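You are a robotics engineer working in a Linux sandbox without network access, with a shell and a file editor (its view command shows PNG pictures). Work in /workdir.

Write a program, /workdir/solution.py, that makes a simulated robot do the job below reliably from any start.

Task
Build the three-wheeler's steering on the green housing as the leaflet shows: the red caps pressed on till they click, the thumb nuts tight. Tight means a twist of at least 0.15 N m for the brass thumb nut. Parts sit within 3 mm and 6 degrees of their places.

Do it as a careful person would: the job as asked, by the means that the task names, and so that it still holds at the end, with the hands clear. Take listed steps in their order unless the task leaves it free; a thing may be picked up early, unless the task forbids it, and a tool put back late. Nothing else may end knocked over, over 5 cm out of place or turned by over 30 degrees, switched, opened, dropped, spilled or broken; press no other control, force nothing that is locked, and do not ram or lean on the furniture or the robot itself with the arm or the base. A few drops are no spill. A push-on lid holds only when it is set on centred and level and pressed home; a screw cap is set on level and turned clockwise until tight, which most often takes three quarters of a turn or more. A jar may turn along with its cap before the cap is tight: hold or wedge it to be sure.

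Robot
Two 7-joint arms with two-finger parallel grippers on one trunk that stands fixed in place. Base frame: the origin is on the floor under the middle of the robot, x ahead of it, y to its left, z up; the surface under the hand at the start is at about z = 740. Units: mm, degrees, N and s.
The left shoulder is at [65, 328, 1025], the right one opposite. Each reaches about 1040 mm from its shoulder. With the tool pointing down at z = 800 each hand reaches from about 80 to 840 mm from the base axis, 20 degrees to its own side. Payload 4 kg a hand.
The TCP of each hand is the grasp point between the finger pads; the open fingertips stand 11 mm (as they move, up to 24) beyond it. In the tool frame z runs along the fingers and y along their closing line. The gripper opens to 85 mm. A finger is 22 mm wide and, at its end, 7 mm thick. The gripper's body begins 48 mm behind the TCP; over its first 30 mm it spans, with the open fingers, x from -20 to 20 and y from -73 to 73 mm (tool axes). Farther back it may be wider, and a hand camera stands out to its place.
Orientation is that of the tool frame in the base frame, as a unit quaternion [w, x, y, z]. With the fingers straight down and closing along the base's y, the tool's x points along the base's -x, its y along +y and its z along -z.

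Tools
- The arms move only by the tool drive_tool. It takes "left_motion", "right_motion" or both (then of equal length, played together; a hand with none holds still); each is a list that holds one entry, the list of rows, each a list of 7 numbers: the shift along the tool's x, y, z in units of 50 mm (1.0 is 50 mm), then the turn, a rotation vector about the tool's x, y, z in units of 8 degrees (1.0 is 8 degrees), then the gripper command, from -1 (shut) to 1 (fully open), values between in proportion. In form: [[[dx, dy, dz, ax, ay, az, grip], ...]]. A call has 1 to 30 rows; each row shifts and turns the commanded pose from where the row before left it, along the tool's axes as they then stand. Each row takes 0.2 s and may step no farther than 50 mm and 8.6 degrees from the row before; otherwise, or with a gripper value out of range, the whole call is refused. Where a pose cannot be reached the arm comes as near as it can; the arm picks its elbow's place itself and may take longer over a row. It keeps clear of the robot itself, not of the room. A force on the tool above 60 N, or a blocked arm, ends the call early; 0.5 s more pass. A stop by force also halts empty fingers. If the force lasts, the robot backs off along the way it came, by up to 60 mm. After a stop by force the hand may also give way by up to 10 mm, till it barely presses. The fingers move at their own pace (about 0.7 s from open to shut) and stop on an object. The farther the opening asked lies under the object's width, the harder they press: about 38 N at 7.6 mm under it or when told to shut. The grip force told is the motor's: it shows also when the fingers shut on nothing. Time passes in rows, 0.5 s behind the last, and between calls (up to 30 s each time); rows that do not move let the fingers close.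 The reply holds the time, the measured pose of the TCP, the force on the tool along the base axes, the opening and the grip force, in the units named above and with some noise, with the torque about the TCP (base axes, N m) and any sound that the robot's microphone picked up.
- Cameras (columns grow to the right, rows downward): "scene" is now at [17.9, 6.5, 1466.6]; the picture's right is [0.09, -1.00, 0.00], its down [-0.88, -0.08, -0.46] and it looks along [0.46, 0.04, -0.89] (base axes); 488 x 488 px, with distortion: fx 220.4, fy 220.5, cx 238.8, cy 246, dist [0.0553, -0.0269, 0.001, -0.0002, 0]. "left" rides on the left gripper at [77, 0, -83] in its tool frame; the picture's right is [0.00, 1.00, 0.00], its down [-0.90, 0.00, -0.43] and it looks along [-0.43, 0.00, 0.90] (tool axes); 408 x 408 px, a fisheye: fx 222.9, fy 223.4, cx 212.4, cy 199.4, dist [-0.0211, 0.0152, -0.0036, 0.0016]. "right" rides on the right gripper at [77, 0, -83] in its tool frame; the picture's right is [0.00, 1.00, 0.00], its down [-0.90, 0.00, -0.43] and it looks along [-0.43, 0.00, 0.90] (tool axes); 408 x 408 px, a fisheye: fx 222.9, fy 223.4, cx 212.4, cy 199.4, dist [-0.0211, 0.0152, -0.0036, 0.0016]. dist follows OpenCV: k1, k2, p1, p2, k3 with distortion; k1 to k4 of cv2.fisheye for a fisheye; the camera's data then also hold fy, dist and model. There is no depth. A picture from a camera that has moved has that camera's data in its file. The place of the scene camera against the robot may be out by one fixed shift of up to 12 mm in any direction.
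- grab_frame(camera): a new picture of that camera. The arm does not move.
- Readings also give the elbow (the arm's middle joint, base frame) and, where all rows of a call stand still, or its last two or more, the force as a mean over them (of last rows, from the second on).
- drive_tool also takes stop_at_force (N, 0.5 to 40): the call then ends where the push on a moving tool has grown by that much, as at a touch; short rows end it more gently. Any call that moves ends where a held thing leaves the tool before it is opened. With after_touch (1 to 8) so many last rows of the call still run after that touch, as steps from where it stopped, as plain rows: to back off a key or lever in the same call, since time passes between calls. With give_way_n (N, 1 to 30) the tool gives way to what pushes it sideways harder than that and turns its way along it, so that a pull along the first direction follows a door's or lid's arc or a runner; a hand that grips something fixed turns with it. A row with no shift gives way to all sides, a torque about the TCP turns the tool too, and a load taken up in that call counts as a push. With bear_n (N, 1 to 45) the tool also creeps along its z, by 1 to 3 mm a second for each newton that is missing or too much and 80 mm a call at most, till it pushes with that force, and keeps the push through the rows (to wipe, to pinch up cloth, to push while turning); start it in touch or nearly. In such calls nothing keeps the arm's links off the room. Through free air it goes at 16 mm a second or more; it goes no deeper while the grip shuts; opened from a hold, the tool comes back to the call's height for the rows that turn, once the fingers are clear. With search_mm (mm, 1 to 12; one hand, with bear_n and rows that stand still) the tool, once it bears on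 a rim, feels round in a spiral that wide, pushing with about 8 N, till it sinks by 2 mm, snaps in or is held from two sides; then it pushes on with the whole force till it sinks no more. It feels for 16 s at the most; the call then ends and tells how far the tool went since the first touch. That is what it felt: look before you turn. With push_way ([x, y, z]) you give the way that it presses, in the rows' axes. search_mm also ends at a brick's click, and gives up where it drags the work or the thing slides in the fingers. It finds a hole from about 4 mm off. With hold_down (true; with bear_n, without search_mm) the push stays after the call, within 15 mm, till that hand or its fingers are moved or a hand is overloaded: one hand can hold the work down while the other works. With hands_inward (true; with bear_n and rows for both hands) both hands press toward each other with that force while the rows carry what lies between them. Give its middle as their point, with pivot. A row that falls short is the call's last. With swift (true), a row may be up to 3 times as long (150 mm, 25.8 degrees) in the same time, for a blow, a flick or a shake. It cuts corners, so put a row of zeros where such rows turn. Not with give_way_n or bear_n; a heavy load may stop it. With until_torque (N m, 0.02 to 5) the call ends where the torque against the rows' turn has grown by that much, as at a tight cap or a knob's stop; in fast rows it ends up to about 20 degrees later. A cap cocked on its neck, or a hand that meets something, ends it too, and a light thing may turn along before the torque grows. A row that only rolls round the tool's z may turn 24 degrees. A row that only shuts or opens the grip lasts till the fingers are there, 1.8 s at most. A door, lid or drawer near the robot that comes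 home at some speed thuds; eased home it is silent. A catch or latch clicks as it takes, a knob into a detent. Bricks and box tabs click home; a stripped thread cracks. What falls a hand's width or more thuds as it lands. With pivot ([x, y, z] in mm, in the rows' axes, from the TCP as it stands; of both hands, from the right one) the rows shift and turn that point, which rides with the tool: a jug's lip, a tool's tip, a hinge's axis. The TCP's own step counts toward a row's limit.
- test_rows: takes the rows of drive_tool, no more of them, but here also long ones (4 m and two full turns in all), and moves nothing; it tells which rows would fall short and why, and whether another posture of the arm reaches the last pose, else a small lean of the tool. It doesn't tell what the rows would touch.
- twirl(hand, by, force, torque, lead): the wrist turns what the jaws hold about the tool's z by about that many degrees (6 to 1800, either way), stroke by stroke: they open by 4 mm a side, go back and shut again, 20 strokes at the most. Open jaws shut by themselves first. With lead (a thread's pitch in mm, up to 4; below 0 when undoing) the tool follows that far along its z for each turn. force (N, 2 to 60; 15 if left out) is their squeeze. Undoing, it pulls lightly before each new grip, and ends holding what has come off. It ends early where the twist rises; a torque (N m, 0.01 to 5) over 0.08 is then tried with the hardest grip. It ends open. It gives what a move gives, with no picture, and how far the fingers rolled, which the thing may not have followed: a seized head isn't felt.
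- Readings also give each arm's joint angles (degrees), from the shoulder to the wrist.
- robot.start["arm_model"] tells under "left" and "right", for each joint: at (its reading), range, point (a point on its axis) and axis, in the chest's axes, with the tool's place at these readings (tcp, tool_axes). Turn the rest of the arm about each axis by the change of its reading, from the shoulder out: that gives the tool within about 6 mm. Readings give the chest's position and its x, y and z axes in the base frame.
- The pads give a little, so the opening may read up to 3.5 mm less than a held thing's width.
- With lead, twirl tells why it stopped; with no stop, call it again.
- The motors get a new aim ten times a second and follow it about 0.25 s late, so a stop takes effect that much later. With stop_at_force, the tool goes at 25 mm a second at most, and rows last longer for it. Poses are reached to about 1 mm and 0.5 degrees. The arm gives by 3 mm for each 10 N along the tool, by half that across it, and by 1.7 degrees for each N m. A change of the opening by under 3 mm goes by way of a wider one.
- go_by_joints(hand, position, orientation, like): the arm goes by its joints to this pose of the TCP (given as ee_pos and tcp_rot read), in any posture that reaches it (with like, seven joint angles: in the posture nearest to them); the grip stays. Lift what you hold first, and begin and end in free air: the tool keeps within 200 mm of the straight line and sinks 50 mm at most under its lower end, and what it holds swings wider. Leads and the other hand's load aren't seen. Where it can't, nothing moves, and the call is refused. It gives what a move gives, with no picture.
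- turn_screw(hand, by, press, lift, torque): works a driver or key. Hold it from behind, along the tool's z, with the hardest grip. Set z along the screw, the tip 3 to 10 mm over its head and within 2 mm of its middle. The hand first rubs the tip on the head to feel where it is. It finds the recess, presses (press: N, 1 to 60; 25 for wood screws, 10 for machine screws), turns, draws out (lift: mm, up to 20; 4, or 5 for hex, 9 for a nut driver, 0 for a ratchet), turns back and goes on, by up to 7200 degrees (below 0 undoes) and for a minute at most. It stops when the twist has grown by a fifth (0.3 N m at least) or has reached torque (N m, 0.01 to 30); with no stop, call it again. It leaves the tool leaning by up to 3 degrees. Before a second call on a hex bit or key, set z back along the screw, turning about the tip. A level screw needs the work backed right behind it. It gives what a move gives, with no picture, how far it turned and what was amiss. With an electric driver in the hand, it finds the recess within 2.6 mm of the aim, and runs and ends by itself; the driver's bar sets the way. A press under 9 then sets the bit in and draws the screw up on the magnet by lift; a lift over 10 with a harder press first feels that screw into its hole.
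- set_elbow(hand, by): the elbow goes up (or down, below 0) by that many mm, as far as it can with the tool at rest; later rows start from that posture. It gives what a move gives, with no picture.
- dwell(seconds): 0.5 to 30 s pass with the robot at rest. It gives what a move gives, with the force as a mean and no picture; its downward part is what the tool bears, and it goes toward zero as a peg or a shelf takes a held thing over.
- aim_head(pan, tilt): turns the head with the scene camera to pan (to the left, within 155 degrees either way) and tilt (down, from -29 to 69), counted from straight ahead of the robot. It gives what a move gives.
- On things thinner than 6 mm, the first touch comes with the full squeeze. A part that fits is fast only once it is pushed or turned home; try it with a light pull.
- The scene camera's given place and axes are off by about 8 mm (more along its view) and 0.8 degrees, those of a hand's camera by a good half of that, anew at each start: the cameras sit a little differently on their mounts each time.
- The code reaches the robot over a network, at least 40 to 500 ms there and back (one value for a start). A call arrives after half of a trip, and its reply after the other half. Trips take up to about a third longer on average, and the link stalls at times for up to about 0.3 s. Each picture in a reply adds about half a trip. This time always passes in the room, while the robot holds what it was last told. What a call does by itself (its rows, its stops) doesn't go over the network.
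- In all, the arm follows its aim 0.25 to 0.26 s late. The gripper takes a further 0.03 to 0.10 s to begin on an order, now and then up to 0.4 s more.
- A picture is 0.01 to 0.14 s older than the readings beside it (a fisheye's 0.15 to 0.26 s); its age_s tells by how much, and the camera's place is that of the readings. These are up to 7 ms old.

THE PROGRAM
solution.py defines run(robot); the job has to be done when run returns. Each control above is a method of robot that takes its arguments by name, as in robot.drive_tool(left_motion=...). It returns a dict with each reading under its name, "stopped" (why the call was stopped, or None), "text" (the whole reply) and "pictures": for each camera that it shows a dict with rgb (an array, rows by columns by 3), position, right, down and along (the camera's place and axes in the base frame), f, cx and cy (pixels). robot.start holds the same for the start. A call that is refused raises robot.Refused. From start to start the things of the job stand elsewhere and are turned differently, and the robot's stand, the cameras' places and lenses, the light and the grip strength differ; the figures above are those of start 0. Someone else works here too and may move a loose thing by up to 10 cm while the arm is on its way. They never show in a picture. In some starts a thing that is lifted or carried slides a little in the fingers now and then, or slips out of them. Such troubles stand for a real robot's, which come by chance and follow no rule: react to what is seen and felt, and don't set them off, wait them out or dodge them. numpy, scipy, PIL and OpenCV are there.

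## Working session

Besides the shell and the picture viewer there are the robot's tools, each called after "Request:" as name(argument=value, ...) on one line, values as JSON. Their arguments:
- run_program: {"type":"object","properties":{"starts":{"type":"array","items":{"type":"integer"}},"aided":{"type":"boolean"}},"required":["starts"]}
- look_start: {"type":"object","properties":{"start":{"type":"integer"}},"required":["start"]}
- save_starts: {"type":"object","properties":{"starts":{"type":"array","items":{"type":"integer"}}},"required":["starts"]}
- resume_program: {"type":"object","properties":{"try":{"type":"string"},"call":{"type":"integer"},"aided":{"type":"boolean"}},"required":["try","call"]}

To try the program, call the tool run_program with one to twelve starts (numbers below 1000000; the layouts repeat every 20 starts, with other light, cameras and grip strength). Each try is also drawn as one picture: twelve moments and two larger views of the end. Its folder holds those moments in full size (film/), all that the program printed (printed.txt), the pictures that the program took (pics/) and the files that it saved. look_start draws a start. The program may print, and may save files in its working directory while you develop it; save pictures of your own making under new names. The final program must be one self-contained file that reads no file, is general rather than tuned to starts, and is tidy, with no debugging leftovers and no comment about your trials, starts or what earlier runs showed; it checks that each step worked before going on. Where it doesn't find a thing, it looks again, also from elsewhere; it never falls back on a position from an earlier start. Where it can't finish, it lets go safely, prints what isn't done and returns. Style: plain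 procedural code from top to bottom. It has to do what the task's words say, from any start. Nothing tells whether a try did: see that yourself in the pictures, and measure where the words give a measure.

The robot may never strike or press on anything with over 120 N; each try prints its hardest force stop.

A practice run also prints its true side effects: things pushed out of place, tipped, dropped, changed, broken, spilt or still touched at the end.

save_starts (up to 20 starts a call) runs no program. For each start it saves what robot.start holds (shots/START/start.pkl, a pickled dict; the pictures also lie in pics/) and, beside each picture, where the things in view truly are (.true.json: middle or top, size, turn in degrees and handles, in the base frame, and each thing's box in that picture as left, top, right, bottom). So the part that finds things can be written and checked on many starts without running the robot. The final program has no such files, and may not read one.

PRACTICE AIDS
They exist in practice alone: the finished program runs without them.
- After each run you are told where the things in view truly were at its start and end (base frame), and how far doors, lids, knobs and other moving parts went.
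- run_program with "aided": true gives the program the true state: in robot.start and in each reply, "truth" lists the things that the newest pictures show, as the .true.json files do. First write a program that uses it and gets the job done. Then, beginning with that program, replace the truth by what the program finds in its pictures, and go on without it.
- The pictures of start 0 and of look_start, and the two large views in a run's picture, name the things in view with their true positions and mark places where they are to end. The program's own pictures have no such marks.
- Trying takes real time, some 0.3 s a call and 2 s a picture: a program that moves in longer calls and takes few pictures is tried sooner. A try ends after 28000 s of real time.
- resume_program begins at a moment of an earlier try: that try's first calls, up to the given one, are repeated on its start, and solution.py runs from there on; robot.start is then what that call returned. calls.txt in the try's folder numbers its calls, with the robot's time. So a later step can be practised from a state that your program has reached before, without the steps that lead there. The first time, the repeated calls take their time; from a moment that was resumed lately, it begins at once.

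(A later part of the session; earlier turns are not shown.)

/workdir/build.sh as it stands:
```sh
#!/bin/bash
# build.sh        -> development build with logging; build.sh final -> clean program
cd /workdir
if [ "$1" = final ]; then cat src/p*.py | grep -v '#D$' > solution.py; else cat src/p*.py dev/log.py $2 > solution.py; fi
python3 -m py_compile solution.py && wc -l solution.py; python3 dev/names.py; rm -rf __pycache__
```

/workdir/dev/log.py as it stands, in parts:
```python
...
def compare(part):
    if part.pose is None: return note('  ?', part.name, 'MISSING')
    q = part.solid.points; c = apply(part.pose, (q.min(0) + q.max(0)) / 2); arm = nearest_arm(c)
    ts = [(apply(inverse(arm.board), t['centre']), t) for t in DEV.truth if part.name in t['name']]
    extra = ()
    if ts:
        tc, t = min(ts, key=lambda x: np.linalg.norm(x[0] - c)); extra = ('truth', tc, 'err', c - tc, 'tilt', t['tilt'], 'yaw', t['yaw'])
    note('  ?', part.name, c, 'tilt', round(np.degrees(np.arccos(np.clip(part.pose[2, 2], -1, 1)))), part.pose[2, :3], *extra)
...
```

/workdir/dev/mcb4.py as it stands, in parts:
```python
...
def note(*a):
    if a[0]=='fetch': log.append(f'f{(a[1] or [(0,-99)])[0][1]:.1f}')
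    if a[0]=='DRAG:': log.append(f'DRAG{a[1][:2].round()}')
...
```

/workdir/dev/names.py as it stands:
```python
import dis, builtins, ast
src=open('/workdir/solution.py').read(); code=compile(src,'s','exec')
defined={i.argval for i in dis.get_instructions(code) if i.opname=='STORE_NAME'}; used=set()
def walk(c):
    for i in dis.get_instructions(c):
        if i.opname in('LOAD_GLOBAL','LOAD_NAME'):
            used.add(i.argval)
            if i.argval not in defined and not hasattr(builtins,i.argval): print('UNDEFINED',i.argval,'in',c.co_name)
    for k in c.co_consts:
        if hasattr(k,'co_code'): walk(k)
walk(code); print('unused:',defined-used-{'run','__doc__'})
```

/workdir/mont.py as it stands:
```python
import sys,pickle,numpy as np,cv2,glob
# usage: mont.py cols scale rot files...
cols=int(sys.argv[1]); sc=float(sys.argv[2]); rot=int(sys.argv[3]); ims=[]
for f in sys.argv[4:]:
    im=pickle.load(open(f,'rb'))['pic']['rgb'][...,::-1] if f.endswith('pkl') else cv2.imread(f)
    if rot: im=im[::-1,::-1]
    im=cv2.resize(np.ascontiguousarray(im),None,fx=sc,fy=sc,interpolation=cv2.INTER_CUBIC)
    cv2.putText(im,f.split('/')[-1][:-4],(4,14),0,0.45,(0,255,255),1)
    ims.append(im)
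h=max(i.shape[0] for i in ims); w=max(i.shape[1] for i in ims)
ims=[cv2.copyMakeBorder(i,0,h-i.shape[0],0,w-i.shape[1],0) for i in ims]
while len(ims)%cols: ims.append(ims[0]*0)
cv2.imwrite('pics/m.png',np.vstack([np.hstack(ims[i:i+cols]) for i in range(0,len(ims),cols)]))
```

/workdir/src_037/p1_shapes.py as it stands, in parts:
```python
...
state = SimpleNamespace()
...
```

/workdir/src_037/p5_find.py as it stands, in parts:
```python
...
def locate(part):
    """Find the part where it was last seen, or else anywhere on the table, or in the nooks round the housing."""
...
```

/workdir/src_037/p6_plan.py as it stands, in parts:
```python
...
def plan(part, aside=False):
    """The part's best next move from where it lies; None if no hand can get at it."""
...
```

Request:
run_program(starts=[183,184,185,186,187,188,189,190,191,192,193,194])

```text
start 183: the program ran to its end; ended at 1479 s after 627 calls; force stops 0; side effects: none; picture: runs/037_start183/film.png
truly, at the start (base frame, mm): white nylon bush middle [516.0, 281.0, 762.0], turned -90.0 degrees; pink wheel knuckle middle [742.0, 431.0, 777.0], turned -180.0 degrees; yellow return block middle [672.0, 143.0, 760.0], turned 32.0 degrees; white nylon bush middle [516.0, -109.0, 762.0], turned -90.0 degrees; pink wheel knuckle middle [658.0, -205.0, 782.0], turned -62.0 degrees; yellow return block middle [658.0, 23.0, 760.0], turned -99.0 degrees; silver track rod middle [726.0, 191.0, 772.0], turned -90.0 degrees; blue clamp plate middle [726.0, -19.0, 766.0], turned -90.0 degrees; orange reflector middle [478.0, 110.0, 766.0], turned -92.0 degrees; red push-on cap middle [516.0, 341.0, 766.0], turned 90.0 degrees; brass thumb nut middle [516.0, 401.0, 766.0], turned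 90.0 degrees; red push-on cap middle [516.0, -169.0, 766.0], turned 90.0 degrees; brass thumb nut middle [516.0, -229.0, 766.0], turned 90.0 degrees; green steering housing middle [587.0, 86.0, 811.0], turned -90.0 degrees; steering board middle [616.0, 86.0, 776.0], turned -90.0 degrees
truly, at the end (base frame, mm): pink wheel knuckle middle [581.0, 178.0, 807.0], turned -90.0 degrees; yellow return block middle [536.0, 103.0, 800.0], turned 90.0 degrees; pink wheel knuckle middle [583.0, -7.0, 807.0], turned -89.0 degrees; yellow return block middle [537.0, 67.0, 800.0], turned -89.0 degrees; silver track rod middle [536.0, 85.0, 813.0], turned -90.0 degrees; blue clamp plate middle [586.0, 86.0, 825.0], turned -89.0 degrees; orange reflector middle [508.0, 85.0, 806.0], turned 91.0 degrees; red push-on cap middle [535.0, 154.0, 821.0], turned 98.0 degrees; brass thumb nut middle [586.0, 118.0, 835.0], turned 66.0 degrees; red push-on cap middle [537.0, 16.0, 821.0], turned 166.0 degrees; brass thumb nut middle [586.0, 54.0, 835.0], turned 56.0 degrees; green steering housing middle [587.0, 86.0, 811.0], turned -89.0 degrees; red towel middle [425.0, -659.0, 759.0], its own corners [[329.0, -710.0, 758.0], [354.0, -578.0, 743.0], [364.0, -581.0, 758.0], [449.0, -730.0, 781.0]], 29% lying open; steering board middle [616.0, 86.0, 776.0], turned -90.0 degrees
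The steering is built.

start 184: the program ran to its end; ended at 620 s after 297 calls; force stops 0; side effects: none; picture: runs/037_start184/film.png
truly, at the start (base frame, mm): white nylon bush middle [516.0, 281.0, 762.0], turned -90.0 degrees; pink wheel knuckle middle [830.0, 401.0, 770.0], turned -12.0 degrees; yellow return block middle [558.0, 461.0, 760.0], turned 40.0 degrees; white nylon bush middle [516.0, -109.0, 762.0], turned -90.0 degrees; pink wheel knuckle middle [622.0, -276.0, 782.0], turned 131.0 degrees; yellow return block middle [468.0, -148.0, 760.0], turned -31.0 degrees; silver track rod middle [577.0, 264.0, 769.0], turned -106.0 degrees; blue clamp plate middle [726.0, -19.0, 766.0], turned -90.0 degrees; orange reflector middle [609.0, -71.0, 766.0], turned -171.0 degrees; red push-on cap middle [516.0, 341.0, 766.0], turned 90.0 degrees; brass thumb nut middle [516.0, 401.0, 766.0], turned 90.0 degrees; red push-on cap middle [516.0, -169.0, 766.0], turned 90.0 degrees; brass thumb nut middle [516.0, -229.0, 766.0], turned 90.0 degrees; green steering housing middle [588.0, 86.0, 811.0], turned -90.0 degrees; steering board middle [616.0, 86.0, 776.0], turned -90.0 degrees
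truly, at the end (base frame, mm): white nylon bush middle [585.0, 153.0, 794.0], turned -82.0 degrees; pink wheel knuckle middle [830.0, 401.0, 770.0], turned -12.0 degrees; yellow return block middle [536.0, 104.0, 800.0], turned -89.0 degrees; white nylon bush middle [586.0, 17.0, 794.0], turned -10.0 degrees; pink wheel knuckle middle [622.0, -276.0, 782.0], turned 131.0 degrees; yellow return block middle [537.0, 68.0, 800.0], turned 90.0 degrees; silver track rod middle [369.0, 85.0, 758.0], turned 120.0 degrees; blue clamp plate middle [726.0, -19.0, 766.0], turned -90.0 degrees; orange reflector middle [509.0, 85.0, 806.0], turned -90.0 degrees; red push-on cap middle [516.0, 341.0, 766.0], turned 90.0 degrees; brass thumb nut middle [516.0, 401.0, 766.0], turned 90.0 degrees; red push-on cap middle [516.0, -169.0, 766.0], turned 90.0 degrees; brass thumb nut middle [516.0, -229.0, 766.0], turned 90.0 degrees; green steering housing middle [587.0, 85.0, 811.0], turned -90.0 degrees; red towel middle [425.0, -659.0, 759.0], its own corners [[329.0, -710.0, 758.0], [354.0, -578.0, 743.0], [364.0, -581.0, 758.0], [449.0, -731.0, 781.0]], 29% lying open; steering board middle [616.0, 86.0, 776.0], turned -90.0 degrees
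Not fitted: knuckle, knuckle, rod, cap, cap, plate, nut, nut

start 185: the program ran to its end; ended at 1573 s after 635 calls; force stops 0; side effects: none; picture: runs/037_start185/film.png
truly, at the start (base frame, mm): white nylon bush middle [516.0, 231.0, 762.0], turned -90.0 degrees; pink wheel knuckle middle [701.0, 503.0, 770.0], turned 65.0 degrees; yellow return block middle [478.0, 195.0, 760.0], turned 24.0 degrees; white nylon bush middle [516.0, -159.0, 762.0], turned -90.0 degrees; pink wheel knuckle middle [881.0, -199.0, 777.0], turned 90.0 degrees; yellow return block middle [664.0, 147.0, 760.0], turned -102.0 degrees; silver track rod middle [655.0, 252.0, 769.0], turned 2.0 degrees; blue clamp plate middle [726.0, -69.0, 766.0], turned -90.0 degrees; orange reflector middle [658.0, -14.0, 766.0], turned -85.0 degrees; red push-on cap middle [516.0, 291.0, 766.0], turned 90.0 degrees; brass thumb nut middle [516.0, 351.0, 766.0], turned 90.0 degrees; red push-on cap middle [516.0, -219.0, 766.0], turned 90.0 degrees; brass thumb nut middle [516.0, -279.0, 766.0], turned 90.0 degrees; green steering housing middle [587.0, 36.0, 811.0], turned -90.0 degrees; steering board middle [616.0, 36.0, 776.0], turned -90.0 degrees
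truly, at the end (base frame, mm): pink wheel knuckle middle [583.0, 129.0, 807.0], turned -91.0 degrees; yellow return block middle [536.0, 55.0, 800.0], turned 90.0 degrees; pink wheel knuckle middle [582.0, -56.0, 807.0], turned -90.0 degrees; yellow return block middle [536.0, 19.0, 800.0], turned 90.0 degrees; silver track rod middle [536.0, 36.0, 813.0], turned 89.0 degrees; blue clamp plate middle [587.0, 37.0, 825.0], turned -90.0 degrees; orange reflector middle [508.0, 37.0, 806.0], turned -90.0 degrees; red push-on cap middle [537.0, 105.0, 821.0], turned 98.0 degrees; brass thumb nut middle [586.0, 68.0, 835.0], turned 60.0 degrees; red push-on cap middle [535.0, -32.0, 821.0], turned 170.0 degrees; brass thumb nut middle [586.0, 4.0, 835.0], turned 56.0 degrees; green steering housing middle [588.0, 36.0, 811.0], turned -90.0 degrees; red towel middle [425.0, -709.0, 759.0], its own corners [[329.0, -760.0, 758.0], [354.0, -628.0, 743.0], [364.0, -631.0, 758.0], [449.0, -780.0, 781.0]], 29% lying open
The steering is built.

start 186: the program ran to its end; ended at 1506 s after 593 calls; force stops 0; side effects: none; picture: runs/037_start186/film.png
truly, at the start (base frame, mm): white nylon bush middle [516.0, 281.0, 762.0], turned -90.0 degrees; pink wheel knuckle middle [636.0, 421.0, 782.0], turned 18.0 degrees; yellow return block middle [676.0, 3.0, 760.0], turned 6.0 degrees; white nylon bush middle [516.0, -109.0, 762.0], turned -90.0 degrees; pink wheel knuckle middle [624.0, -179.0, 782.0], turned 81.0 degrees; yellow return block middle [678.0, 153.0, 760.0], turned -27.0 degrees; silver track rod middle [726.0, 191.0, 772.0], turned -90.0 degrees; blue clamp plate middle [726.0, -19.0, 766.0], turned -90.0 degrees; orange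 reflector middle [605.0, -23.0, 766.0], turned -138.0 degrees; red push-on cap middle [516.0, 341.0, 766.0], turned 90.0 degrees; brass thumb nut middle [516.0, 401.0, 766.0], turned 90.0 degrees; red push-on cap middle [516.0, -169.0, 766.0], turned 90.0 degrees; brass thumb nut middle [516.0, -229.0, 766.0], turned 90.0 degrees; green steering housing middle [587.0, 86.0, 811.0], turned -90.0 degrees; steering board middle [616.0, 86.0, 776.0], turned -90.0 degrees; teal t-shirt middle [726.0, -438.0, 775.0], its own corners (two of the hem, then the upper outer ends) [[731.0, -357.0, 742.0], [749.0, -433.0, 741.0], [628.0, -454.0, 741.0], [799.0, -377.0, 743.0]], the middle of its top edge [674.0, -530.0, 742.0], 17% lying open
truly, at the end (base frame, mm): pink wheel knuckle middle [583.0, 179.0, 807.0], turned -90.0 degrees; yellow return block middle [536.0, 69.0, 800.0], turned 90.0 degrees; pink wheel knuckle middle [582.0, -6.0, 807.0], turned -90.0 degrees; yellow return block middle [536.0, 105.0, 800.0], turned -90.0 degrees; silver track rod middle [536.0, 86.0, 813.0], turned -90.0 degrees; blue clamp plate middle [586.0, 87.0, 825.0], turned -90.0 degrees; orange reflector middle [508.0, 87.0, 806.0], turned -90.0 degrees; red push-on cap middle [536.0, 155.0, 821.0], turned 104.0 degrees; brass thumb nut middle [586.0, 118.0, 835.0], turned 66.0 degrees; red push-on cap middle [536.0, 18.0, 821.0], turned 167.0 degrees; brass thumb nut middle [586.0, 54.0, 835.0], turned 72.0 degrees; green steering housing middle [588.0, 86.0, 811.0], turned -90.0 degrees; red towel middle [425.0, -659.0, 759.0], its own corners [[329.0, -710.0, 758.0], [354.0, -578.0, 743.0], [364.0, -581.0, 758.0], [449.0, -730.0, 781.0]], 29% lying open; steering board middle [616.0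, 86.0, 776.0], turned -90.0 degrees
The steering is built.

start 187: the program ran to its end; ended at 1616 s after 680 calls; force stops 0; side effects: none; picture: runs/037_start187/film.png
truly, at the start (base frame, mm): white nylon bush middle [516.0, 231.0, 762.0], turned -90.0 degrees; pink wheel knuckle middle [629.0, 496.0, 770.0], turned 145.0 degrees; yellow return block middle [707.0, 255.0, 760.0], turned 13.0 degrees; white nylon bush middle [516.0, -159.0, 762.0], turned -90.0 degrees; pink wheel knuckle middle [711.0, -317.0, 782.0], turned 73.0 degrees; yellow return block middle [637.0, -137.0, 760.0], turned -45.0 degrees; silver track rod middle [726.0, 141.0, 772.0], turned -90.0 degrees; blue clamp plate middle [726.0, -69.0, 766.0], turned -90.0 degrees; orange reflector middle [428.0, -280.0, 754.0], turned 7.0 degrees; red push-on cap middle [516.0, 291.0, 766.0], turned 90.0 degrees; brass thumb nut middle [516.0, 351.0, 766.0], turned 90.0 degrees; red push-on cap middle [516.0, -219.0, 766.0], turned 90.0 degrees; brass thumb nut middle [516.0, -279.0, 766.0], turned 90.0 degrees; green steering housing middle [588.0, 36.0, 811.0], turned -90.0 degrees; steering board middle [616.0, 36.0, 776.0], turned -90.0 degrees
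truly, at the end (base frame, mm): pink wheel knuckle middle [583.0, 129.0, 807.0], turned -91.0 degrees; yellow return block middle [536.0, 55.0, 800.0], turned -90.0 degrees; pink wheel knuckle middle [582.0, -56.0, 807.0], turned -90.0 degrees; yellow return block middle [536.0, 18.0, 800.0], turned -91.0 degrees; silver track rod middle [536.0, 37.0, 813.0], turned -91.0 degrees; blue clamp plate middle [586.0, 36.0, 825.0], turned -91.0 degrees; orange reflector middle [508.0, 37.0, 806.0], turned -91.0 degrees; red push-on cap middle [537.0, 106.0, 821.0], turned 100.0 degrees; brass thumb nut middle [586.0, 68.0, 835.0], turned 54.0 degrees; red push-on cap middle [535.0, -32.0, 821.0], turned 160.0 degrees; brass thumb nut middle [586.0, 4.0, 835.0], turned 55.0 degrees; green steering housing middle [588.0, 36.0, 811.0], turned -91.0 degrees; red towel middle [425.0, -709.0, 759.0], its own corners [[329.0, -760.0, 758.0], [354.0, -628.0, 743.0], [364.0, -631.0, 758.0], [449.0, -781.0, 781.0]], 29% lying open
The steering is built.

start 188: the program ran to its end; ended at 1428 s after 588 calls; force stops 0; side effects: none; picture: runs/037_start188/film.png
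truly, at the start (base frame, mm): white nylon bush middle [516.0, 281.0, 762.0], turned -90.0 degrees; pink wheel knuckle middle [646.0, 303.0, 782.0], turned -11.0 degrees; yellow return block middle [724.0, 446.0, 760.0], turned 115.0 degrees; white nylon bush middle [516.0, -109.0, 762.0], turned -90.0 degrees; pink wheel knuckle middle [768.0, -277.0, 776.0], turned 39.0 degrees; yellow return block middle [653.0, -28.0, 760.0], turned -16.0 degrees; silver track rod middle [727.0, 211.0, 770.0], turned 66.0 degrees; blue clamp plate middle [726.0, -19.0, 766.0], turned -90.0 degrees; orange reflector middle [497.0, 8.0, 766.0], turned -170.0 degrees; red push-on cap middle [516.0, 341.0, 766.0], turned 90.0 degrees; brass thumb nut middle [516.0, 401.0, 766.0], turned 90.0 degrees; red push-on cap middle [516.0, -169.0, 766.0], turned 90.0 degrees; brass thumb nut middle [516.0, -229.0, 766.0], turned 90.0 degrees; green steering housing middle [587.0, 86.0, 811.0], turned -90.0 degrees; steering board middle [616.0, 86.0, 776.0], turned -90.0 degrees
truly, at the end (base frame, mm): pink wheel knuckle middle [582.0, 179.0, 807.0], turned -90.0 degrees; yellow return block middle [536.0, 104.0, 800.0], turned 91.0 degrees; pink wheel knuckle middle [583.0, -6.0, 807.0], turned -89.0 degrees; yellow return block middle [536.0, 67.0, 800.0], turned 91.0 degrees; silver track rod middle [536.0, 86.0, 813.0], turned 91.0 degrees; blue clamp plate middle [586.0, 86.0, 825.0], turned -90.0 degrees; orange reflector middle [509.0, 85.0, 806.0], turned -89.0 degrees; red push-on cap middle [535.0, 155.0, 821.0], turned 97.0 degrees; brass thumb nut middle [586.0, 118.0, 835.0], turned 66.0 degrees; red push-on cap middle [537.0, 17.0, 821.0], turned 170.0 degrees; brass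 thumb nut middle [586.0, 54.0, 835.0], turned 61.0 degrees; green steering housing middle [587.0, 86.0, 811.0], turned -89.0 degrees; red towel middle [425.0, -659.0, 759.0], its own corners [[329.0, -710.0, 758.0], [354.0, -578.0, 743.0], [364.0, -581.0, 758.0], [449.0, -730.0, 781.0]], 29% lying open; steering board middle [616.0, 86.0, 776.0], turned -90.0 degrees
The steering is built.

start 189: the program ran to its end; ended at 1608 s after 620 calls; force stops 0; side effects: none; picture: runs/037_start189/film.png
truly, at the start (base frame, mm): white nylon bush middle [516.0, 131.0, 762.0], turned -90.0 degrees; pink wheel knuckle middle [574.0, 444.0, 770.0], turned -13.0 degrees; yellow return block middle [449.0, 195.0, 748.0], turned -7.0 degrees; white nylon bush middle [516.0, -259.0, 762.0], turned -90.0 degrees; pink wheel knuckle middle [727.0, -389.0, 782.0], turned -168.0 degrees; yellow return block middle [565.0, -233.0, 760.0], turned 47.0 degrees; silver track rod middle [658.0, 139.0, 769.0], turned 166.0 degrees; blue clamp plate middle [726.0, -169.0, 766.0], turned -90.0 degrees; orange reflector middle [648.0, -142.0, 766.0], turned 71.0 degrees; red push-on cap middle [516.0, 191.0, 766.0], turned 90.0 degrees; brass thumb nut middle [516.0, 251.0, 766.0], turned 90.0 degrees; red push-on cap middle [516.0, -319.0, 766.0], turned 90.0 degrees; brass thumb nut middle [516.0, -379.0, 766.0], turned 90.0 degrees; green steering housing middle [588.0, -64.0, 811.0], turned -90.0 degrees; steering board middle [616.0, -64.0, 776.0], turned -90.0 degrees
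truly, at the end (base frame, mm): pink wheel knuckle middle [582.0, 29.0, 807.0], turned -90.0 degrees; yellow return block middle [536.0, -46.0, 800.0], turned -90.0 degrees; pink wheel knuckle middle [583.0, -156.0, 807.0], turned -89.0 degrees; yellow return block middle [536.0, -83.0, 800.0], turned 90.0 degrees; silver track rod middle [536.0, -64.0, 813.0], turned 90.0 degrees; blue clamp plate middle [585.0, -63.0, 825.0], turned -90.0 degrees; orange reflector middle [508.0, -64.0, 806.0], turned 91.0 degrees; red push-on cap middle [535.0, 5.0, 821.0], turned 115.0 degrees; brass thumb nut middle [586.0, -32.0, 835.0], turned 56.0 degrees; red push-on cap middle [536.0, -133.0, 821.0], turned 170.0 degrees; brass thumb nut middle [586.0, -96.0, 835.0], turned 66.0 degrees; green steering housing middle [587.0, -64.0, 811.0], turned -90.0 degrees
The steering is built.

start 190: the program ran to its end; ended at 1833 s after 718 calls; force stops 0; side effects: none; picture: runs/037_start190/film.png
truly, at the start (base frame, mm): white nylon bush middle [516.0, 231.0, 762.0], turned -90.0 degrees; pink wheel knuckle middle [457.0, 245.0, 777.0], turned -2.0 degrees; yellow return block middle [635.0, 147.0, 760.0], turned 95.0 degrees; white nylon bush middle [516.0, -159.0, 762.0], turned -90.0 degrees; pink wheel knuckle middle [835.0, -224.0, 770.0], turned -5.0 degrees; yellow return block middle [452.0, -12.0, 748.0], turned 79.0 degrees; silver track rod middle [708.0, 219.0, 770.0], turned -84.0 degrees; blue clamp plate middle [726.0, -69.0, 766.0], turned -90.0 degrees; orange reflector middle [668.0, 80.0, 766.0], turned -14.0 degrees; red push-on cap middle [516.0, 291.0, 766.0], turned 90.0 degrees; brass thumb nut middle [516.0, 351.0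, 766.0], turned 90.0 degrees; red push-on cap middle [516.0, -219.0, 766.0], turned 90.0 degrees; brass thumb nut middle [516.0, -279.0, 766.0], turned 90.0 degrees; green steering housing middle [588.0, 36.0, 811.0], turned -90.0 degrees; steering board middle [616.0, 36.0, 776.0], turned -90.0 degrees
truly, at the end (base frame, mm): pink wheel knuckle middle [581.0, 128.0, 807.0], turned -89.0 degrees; yellow return block middle [536.0, 52.0, 800.0], turned 91.0 degrees; pink wheel knuckle middle [584.0, -57.0, 807.0], turned -89.0 degrees; yellow return block middle [536.0, 16.0, 800.0], turned 91.0 degrees; silver track rod middle [536.0, 34.0, 813.0], turned -89.0 degrees; blue clamp plate middle [586.0, 35.0, 825.0], turned -89.0 degrees; orange reflector middle [508.0, 34.0, 806.0], turned 91.0 degrees; red push-on cap middle [535.0, 103.0, 821.0], turned 107.0 degrees; brass thumb nut middle [586.0, 67.0, 835.0], turned 59.0 degrees; red push-on cap middle [537.0, -34.0, 821.0], turned 168.0 degrees; brass thumb nut middle [586.0, 3.0, 835.0], turned 67.0 degrees; green steering housing middle [588.0, 35.0, 811.0], turned -89.0 degrees; red towel middle [425.0, -709.0, 759.0], its own corners [[329.0, -760.0, 758.0], [354.0, -628.0, 743.0], [364.0, -631.0, 758.0], [449.0, -781.0, 781.0]], 29% lying open
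The steering is built.

start 191: the program ran to its end; ended at 1535 s after 617 calls; force stops 0; side effects: none; picture: runs/037_start191/film.png
truly, at the start (base frame, mm): white nylon bush middle [516.0, 231.0, 762.0], turned -90.0 degrees; pink wheel knuckle middle [763.0, 343.0, 781.0], turned -78.0 degrees; yellow return block middle [661.0, 308.0, 760.0], turned 162.0 degrees; white nylon bush middle [516.0, -159.0, 762.0], turned -90.0 degrees; pink wheel knuckle middle [376.0, -50.0, 770.0], turned 7.0 degrees; yellow return block middle [580.0, -343.0, 760.0], turned -177.0 degrees; silver track rod middle [650.0, 201.0, 769.0], turned -39.0 degrees; blue clamp plate middle [726.0, -69.0, 766.0], turned -90.0 degrees; orange reflector middle [517.0, -370.0, 743.0], turned 125.0 degrees; red push-on cap middle [516.0, 291.0, 766.0], turned 90.0 degrees; brass thumb nut middle [516.0, 351.0, 766.0], turned 90.0 degrees; red push-on cap middle [516.0, -219.0, 766.0], turned 90.0 degrees; brass thumb nut middle [516.0, -279.0, 766.0], turned 90.0 degrees; green steering housing middle [588.0, 36.0, 811.0], turned -90.0 degrees; steering board middle [616.0, 36.0, 776.0], turned -90.0 degrees; teal t-shirt middle [726.0, -488.0, 775.0], its own corners (two of the hem, then the upper outer ends) [[731.0, -407.0, 742.0], [749.0, -483.0, 741.0], [628.0, -504.0, 741.0], [799.0, -427.0, 743.0]], the middle of its top edge [674.0, -580.0, 742.0], 17% lying open
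truly, at the end (base frame, mm): pink wheel knuckle middle [583.0, 129.0, 807.0], turned -91.0 degrees; yellow return block middle [537.0, 55.0, 800.0], turned -91.0 degrees; pink wheel knuckle middle [582.0, -56.0, 807.0], turned -90.0 degrees; yellow return block middle [536.0, 19.0, 800.0], turned -91.0 degrees; silver track rod middle [536.0, 37.0, 813.0], turned -91.0 degrees; blue clamp plate middle [586.0, 37.0, 825.0], turned -90.0 degrees; orange reflector middle [509.0, 37.0, 806.0], turned -91.0 degrees; red push-on cap middle [537.0, 106.0, 821.0], turned 110.0 degrees; brass thumb nut middle [586.0, 69.0, 835.0], turned 66.0 degrees; red push-on cap middle [535.0, -32.0, 821.0], turned 161.0 degrees; brass thumb nut middle [586.0, 5.0, 835.0], turned 72.0 degrees; green steering housing middle [588.0, 37.0, 811.0], turned -91.0 degrees; red towel middle [425.0, -709.0, 759.0], its own corners [[329.0, -760.0, 758.0], [354.0, -628.0, 743.0], [364.0, -631.0, 758.0], [449.0, -781.0, 781.0]], 29% lying open
The steering is built.

start 192: the program ran to its end; ended at 1648 s after 614 calls; force stops 0; side effects: none; picture: runs/037_start192/film.png
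truly, at the start (base frame, mm): white nylon bush middle [516.0, 181.0, 762.0], turned -90.0 degrees; pink wheel knuckle middle [616.0, 159.0, 782.0], turned -57.0 degrees; yellow return block middle [509.0, 357.0, 760.0], turned 4.0 degrees; white nylon bush middle [516.0, -209.0, 762.0], turned -90.0 degrees; pink wheel knuckle middle [881.0, -252.0, 770.0], turned -32.0 degrees; yellow return block middle [678.0, -94.0, 760.0], turned -179.0 degrees; silver track rod middle [689.0, 339.0, 769.0], turned -124.0 degrees; blue clamp plate middle [726.0, -119.0, 766.0], turned -90.0 degrees; orange reflector middle [611.0, -320.0, 766.0], turned 178.0 degrees; red push-on cap middle [516.0, 241.0, 766.0], turned 90.0 degrees; brass thumb nut middle [516.0, 301.0, 766.0], turned 90.0 degrees; red push-on cap middle [516.0, -269.0, 766.0], turned 90.0 degrees; brass thumb nut middle [516.0, -329.0, 766.0], turned 90.0 degrees; green steering housing middle [588.0, -14.0, 811.0], turned -90.0 degrees; steering board middle [616.0, -14.0, 776.0], turned -90.0 degrees
truly, at the end (base frame, mm): pink wheel knuckle middle [583.0, 79.0, 807.0], turned -91.0 degrees; yellow return block middle [536.0, 5.0, 800.0], turned -91.0 degrees; pink wheel knuckle middle [582.0, -106.0, 807.0], turned -90.0 degrees; yellow return block middle [536.0, -31.0, 800.0], turned -90.0 degrees; silver track rod middle [536.0, -13.0, 813.0], turned -91.0 degrees; blue clamp plate middle [586.0, -13.0, 825.0], turned 90.0 degrees; orange reflector middle [509.0, -13.0, 806.0], turned 89.0 degrees; red push-on cap middle [537.0, 56.0, 821.0], turned 115.0 degrees; brass thumb nut middle [586.0, 18.0, 835.0], turned 70.0 degrees; red push-on cap middle [535.0, -82.0, 821.0], turned 158.0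 degrees; brass thumb nut middle [586.0, -46.0, 835.0], turned 64.0 degrees
The steering is built.

start 193: the program ran to its end; ended at 1623 s after 675 calls; force stops 0; side effects: none; picture: runs/037_start193/film.png
truly, at the start (base frame, mm): white nylon bush middle [566.0, 281.0, 762.0], turned -90.0 degrees; pink wheel knuckle middle [749.0, 412.0, 801.0], turned -26.0 degrees; yellow return block middle [611.0, -22.0, 760.0], turned -83.0 degrees; white nylon bush middle [566.0, -109.0, 762.0], turned -90.0 degrees; pink wheel knuckle middle [669.0, -368.0, 772.0], turned -99.0 degrees; yellow return block middle [502.0, -35.0, 748.0], turned -120.0 degrees; silver track rod middle [604.0, 271.0, 769.0], turned 92.0 degrees; blue clamp plate middle [776.0, -19.0, 766.0], turned -90.0 degrees; orange reflector middle [473.0, -115.0, 754.0], turned -73.0 degrees; red push-on cap middle [566.0, 341.0, 766.0], turned 90.0 degrees; brass thumb nut middle [566.0, 401.0, 766.0], turned 90.0 degrees; red push-on cap middle [566.0, -169.0, 766.0], turned 90.0 degrees; brass thumb nut middle [566.0, -229.0, 766.0], turned 90.0 degrees; green steering housing middle [637.0, 86.0, 811.0], turned -90.0 degrees; steering board middle [666.0, 86.0, 776.0], turned -90.0 degrees
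truly, at the end (base frame, mm): pink wheel knuckle middle [634.0, 179.0, 807.0], turned -92.0 degrees; yellow return block middle [586.0, 106.0, 800.0], turned 89.0 degrees; pink wheel knuckle middle [631.0, -6.0, 807.0], turned -91.0 degrees; yellow return block middle [586.0, 69.0, 800.0], turned -90.0 degrees; silver track rod middle [586.0, 88.0, 813.0], turned -91.0 degrees; blue clamp plate middle [636.0, 87.0, 825.0], turned -91.0 degrees; orange reflector middle [558.0, 87.0, 806.0], turned -91.0 degrees; red push-on cap middle [587.0, 157.0, 821.0], turned 99.0 degrees; brass thumb nut middle [636.0, 119.0, 835.0], turned 69.0 degrees; red push-on cap middle [585.0, 19.0, 821.0], turned 173.0 degrees; brass thumb nut middle [636.0, 55.0, 835.0], turned 62.0 degrees; red towel middle [475.0, -659.0, 759.0], its own corners [[379.0, -710.0, 758.0], [404.0, -578.0, 743.0], [414.0, -581.0, 758.0], [499.0, -730.0, 781.0]], 29% lying open; green steering housing middle [638.0, 87.0, 811.0], turned -91.0 degrees
The steering is built.

start 194: the program ran to its end; ended at 1693 s after 620 calls; force stops 0; side effects: none; picture: runs/037_start194/film.png
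truly, at the start (base frame, mm): white nylon bush middle [516.0, 181.0, 762.0], turned -90.0 degrees; pink wheel knuckle middle [744.0, 341.0, 777.0], turned -180.0 degrees; yellow return block middle [435.0, -84.0, 748.0], turned -8.0 degrees; white nylon bush middle [516.0, -209.0, 762.0], turned -90.0 degrees; pink wheel knuckle middle [649.0, -263.0, 793.0], turned 178.0 degrees; yellow return block middle [694.0, -402.0, 755.0], turned -57.0 degrees; silver track rod middle [726.0, 91.0, 772.0], turned -90.0 degrees; blue clamp plate middle [726.0, -119.0, 766.0], turned -90.0 degrees; orange reflector middle [790.0, -317.0, 754.0], turned -2.0 degrees; red push-on cap middle [516.0, 241.0, 766.0], turned 90.0 degrees; brass thumb nut middle [516.0, 301.0, 766.0], turned 90.0 degrees; red push-on cap middle [516.0, -269.0, 766.0], turned 90.0 degrees; brass thumb nut middle [516.0, -329.0, 766.0], turned 90.0 degrees; green steering housing middle [588.0, -14.0, 811.0], turned -90.0 degrees; steering board middle [616.0, -14.0, 776.0], turned -90.0 degrees
truly, at the end (base frame, mm): pink wheel knuckle middle [581.0, 79.0, 807.0], turned -89.0 degrees; yellow return block middle [536.0, 4.0, 800.0], turned -90.0 degrees; pink wheel knuckle middle [583.0, -106.0, 807.0], turned -88.0 degrees; yellow return block middle [536.0, -32.0, 800.0], turned 90.0 degrees; silver track rod middle [536.0, -15.0, 813.0], turned -90.0 degrees; blue clamp plate middle [586.0, -13.0, 825.0], turned 90.0 degrees; orange reflector middle [508.0, -14.0, 806.0], turned 90.0 degrees; red push-on cap middle [535.0, 54.0, 821.0], turned 105.0 degrees; brass thumb nut middle [586.0, 19.0, 835.0], turned 74.0 degrees; red push-on cap middle [536.0, -83.0, 821.0], turned 165.0 degrees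; brass thumb nut middle [586.0, -45.0, 835.0], turned -53.0 degrees
The steering is built.
```

```bash
cd /workdir; tail -48 runs/037_start184/calls.txt | tr '\n' ';'; python3 mont.py 4 0.8 1 $(ls runs/037_start184/pics/*_left.png | sort -t/ -k4 -n | tail -12); ls -d runs/*_start{4,24,44,64,84,104,124,144,164} 2>/dev/null
```

```text
250 474.2 s grab_frame;251 475.3 s drive_tool;252 478.5 s drive_tool;253 479.2 s drive_tool;254 480.1 s drive_tool;255 480.9 s drive_tool;256 481.6 s drive_tool;257 482.4 s drive_tool;258 483.7 s drive_tool;259 485.5 s drive_tool;260 485.6 s grab_frame;261 492.6 s drive_tool;262 494.4 s drive_tool;263 496.5 s set_elbow;264 497.9 s drive_tool;265 501.5 s drive_tool;266 502.5 s drive_tool;267 505.5 s drive_tool;268 509.4 s drive_tool;269 509.5 s grab_frame;270 515.8 s drive_tool;271 515.9 s grab_frame;272 520.2 s drive_tool;273 521.6 s drive_tool;274 521.6 s grab_frame;275 538.8 s drive_tool;276 545.4 s drive_tool;277 546.4 s drive_tool;278 549.0 s drive_tool;279 549.1 s grab_frame;280 555.4 s drive_tool;281 555.5 s grab_frame;282 559.8 s drive_tool;283 561.0 s drive_tool;284 561.0 s grab_frame;285 578.4 s drive_tool;286 585.0 s drive_tool;287 586.4 s drive_tool;288 588.2 s drive_tool;289 588.3 s grab_frame;290 594.5 s drive_tool;291 594.6 s grab_frame;292 598.9 s drive_tool;293 600.1 s drive_tool;294 600.2 s grab_frame;295 617.1 s drive_tool;296 618.9 s drive_tool;297 620.1 s drive_tool;runs/012_start4
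runs/014_start4
runs/015_start4
runs/017_start4
runs/018_start4
runs/019_start44
runs/023_start104
runs/030_start144
runs/034_start164
```

View /workdir/pics/m.png

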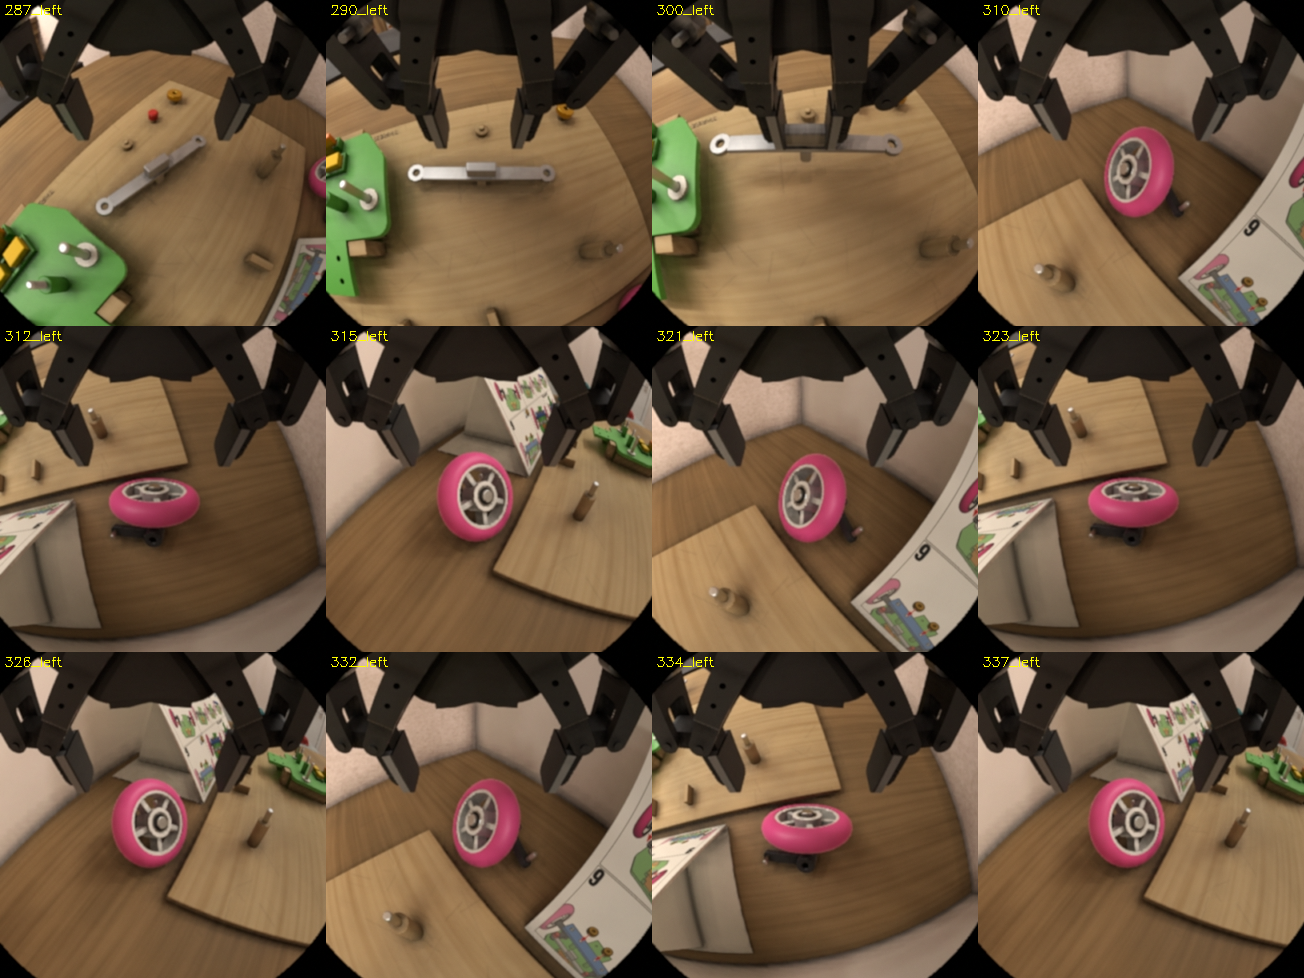

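```bash
cd /workdir && cat > dev/t_k.py <<'E'
def build():
    part = state.parts[5]
    note('cloth', [(c.points.min(0), c.points.max(0)) for c in state.cloth])
    locate(part); compare(part)
    move = plan(part)
    note('plan', move and move.cost)
E
./build.sh dev dev/t_k.py; grep -h "? knuckle\|MOVE left 24" runs/030_start144/log.txt runs/023_start104/log.txt | cut -c1-170
```

```text
2294 solution.py
unused: {'os', 'copy'}
   90.8 #49   ? knuckle [244.7 314.6 -22.5] tilt 37 [0.1 0.6 0.8]
   90.8 #49   ? knuckle [  35.5 -361.8  -10.5] tilt 36 [ 0.1 -0.6  0.8]
  500.4 #278   ? knuckle [244.7 314.1 -22.2] tilt 37 [0.1 0.6 0.8]
  500.4 #278 MOVE left 24 deep cost 4.68 stand 36 tool [-0.4  0.5 -0.7] rest None
  556.3 #310   ? knuckle [-3.1 93.5 14.6] tilt 2 [-0. -0.  1.]
  586.5 #321   ? knuckle [  35.8 -361.6  -10.3] tilt 35 [ 0.  -0.6  0.8]
  635.7 #344   ? knuckle [ -4.4 -92.6  15.3] tilt 2 [0. 0. 1.]
  925.0 #507 MOVE left 24 plain cost 0.00 stand 0 tool [-0. -0. -1.] rest None
  117.0 #60   ? knuckle [244.6 314.4 -23.6] tilt 38 [0.1 0.6 0.8]
  117.0 #60   ? knuckle [  35.7 -361.5  -10.6] tilt 36 [ 0.1 -0.6  0.8]
  597.6 #324   ? knuckle [244.9 314.3 -21.7] tilt 37 [0.1 0.6 0.8]
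  597.6 #324 MOVE left 24 deep cost 5.24 stand 36 tool [-0.4  0.5 -0.7] rest None
  656.9 #356   ? knuckle [-3.5 93.2 14.8] tilt 2 [-0. -0.  1.]
  690.4 #369   ? knuckle [  35.9 -362.   -10.1] tilt 35 [ 0.  -0.6  0.8]
  744.7 #396   ? knuckle [ -4.5 -92.2  15.4] tilt 2 [-0.  0.  1.]
 1024.4 #561 MOVE left 24 plain cost 0.00 stand 0 tool [-0. -0. -1.] rest None
```

Request:
run_program(starts=[184])

```text
start 184: the program ran to its end; ended at 128 s after 65 calls; force stops 0; side effects: none; picture: runs/038_start184/film.png
truly, at the start (base frame, mm): white nylon bush middle [516.0, 281.0, 762.0], turned -90.0 degrees; pink wheel knuckle middle [830.0, 401.0, 770.0], turned -12.0 degrees; yellow return block middle [558.0, 461.0, 760.0], turned 40.0 degrees; white nylon bush middle [516.0, -109.0, 762.0], turned -90.0 degrees; pink wheel knuckle middle [622.0, -276.0, 782.0], turned 131.0 degrees; yellow return block middle [468.0, -148.0, 760.0], turned -31.0 degrees; silver track rod middle [577.0, 264.0, 769.0], turned -106.0 degrees; blue clamp plate middle [726.0, -19.0, 766.0], turned -90.0 degrees; orange reflector middle [609.0, -71.0, 766.0], turned -171.0 degrees; red push-on cap middle [516.0, 341.0, 766.0], turned 90.0 degrees; brass thumb nut middle [516.0, 401.0, 766.0], turned 90.0 degrees; red push-on cap middle [516.0, -169.0, 766.0], turned 90.0 degrees; brass thumb nut middle [516.0, -229.0, 766.0], turned 90.0 degrees; green steering housing middle [588.0, 86.0, 811.0], turned -90.0 degrees; steering board middle [616.0, 86.0, 776.0], turned -90.0 degrees
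truly, at the end (base frame, mm): white nylon bush middle [516.0, 281.0, 762.0], turned -90.0 degrees; pink wheel knuckle middle [830.0, 401.0, 770.0], turned -12.0 degrees; yellow return block middle [558.0, 461.0, 760.0], turned 40.0 degrees; white nylon bush middle [516.0, -109.0, 762.0], turned -90.0 degrees; pink wheel knuckle middle [622.0, -276.0, 782.0], turned 131.0 degrees; yellow return block middle [468.0, -148.0, 760.0], turned -31.0 degrees; silver track rod middle [577.0, 264.0, 769.0], turned -106.0 degrees; blue clamp plate middle [726.0, -19.0, 766.0], turned -90.0 degrees; orange reflector middle [609.0, -71.0, 766.0], turned -171.0 degrees; red push-on cap middle [516.0, 341.0, 766.0], turned 90.0 degrees; brass thumb nut middle [516.0, 401.0, 766.0], turned 90.0 degrees; red push-on cap middle [516.0, -169.0, 766.0], turned 90.0 degrees; brass thumb nut middle [516.0, -229.0, 766.0], turned 90.0 degrees; green steering housing middle [588.0, 86.0, 811.0], turned -90.0 degrees; red towel middle [425.0, -659.0, 759.0], its own corners [[329.0, -710.0, 758.0], [354.0, -578.0, 743.0], [364.0, -581.0, 758.0], [449.0, -731.0, 781.0]], 29% lying open; steering board middle [616.0, 86.0, 776.0], turned -90.0 degrees
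Not fitted: reflector, block, block, bush, bush, knuckle, knuckle, rod, cap, cap, plate, nut, nut
```

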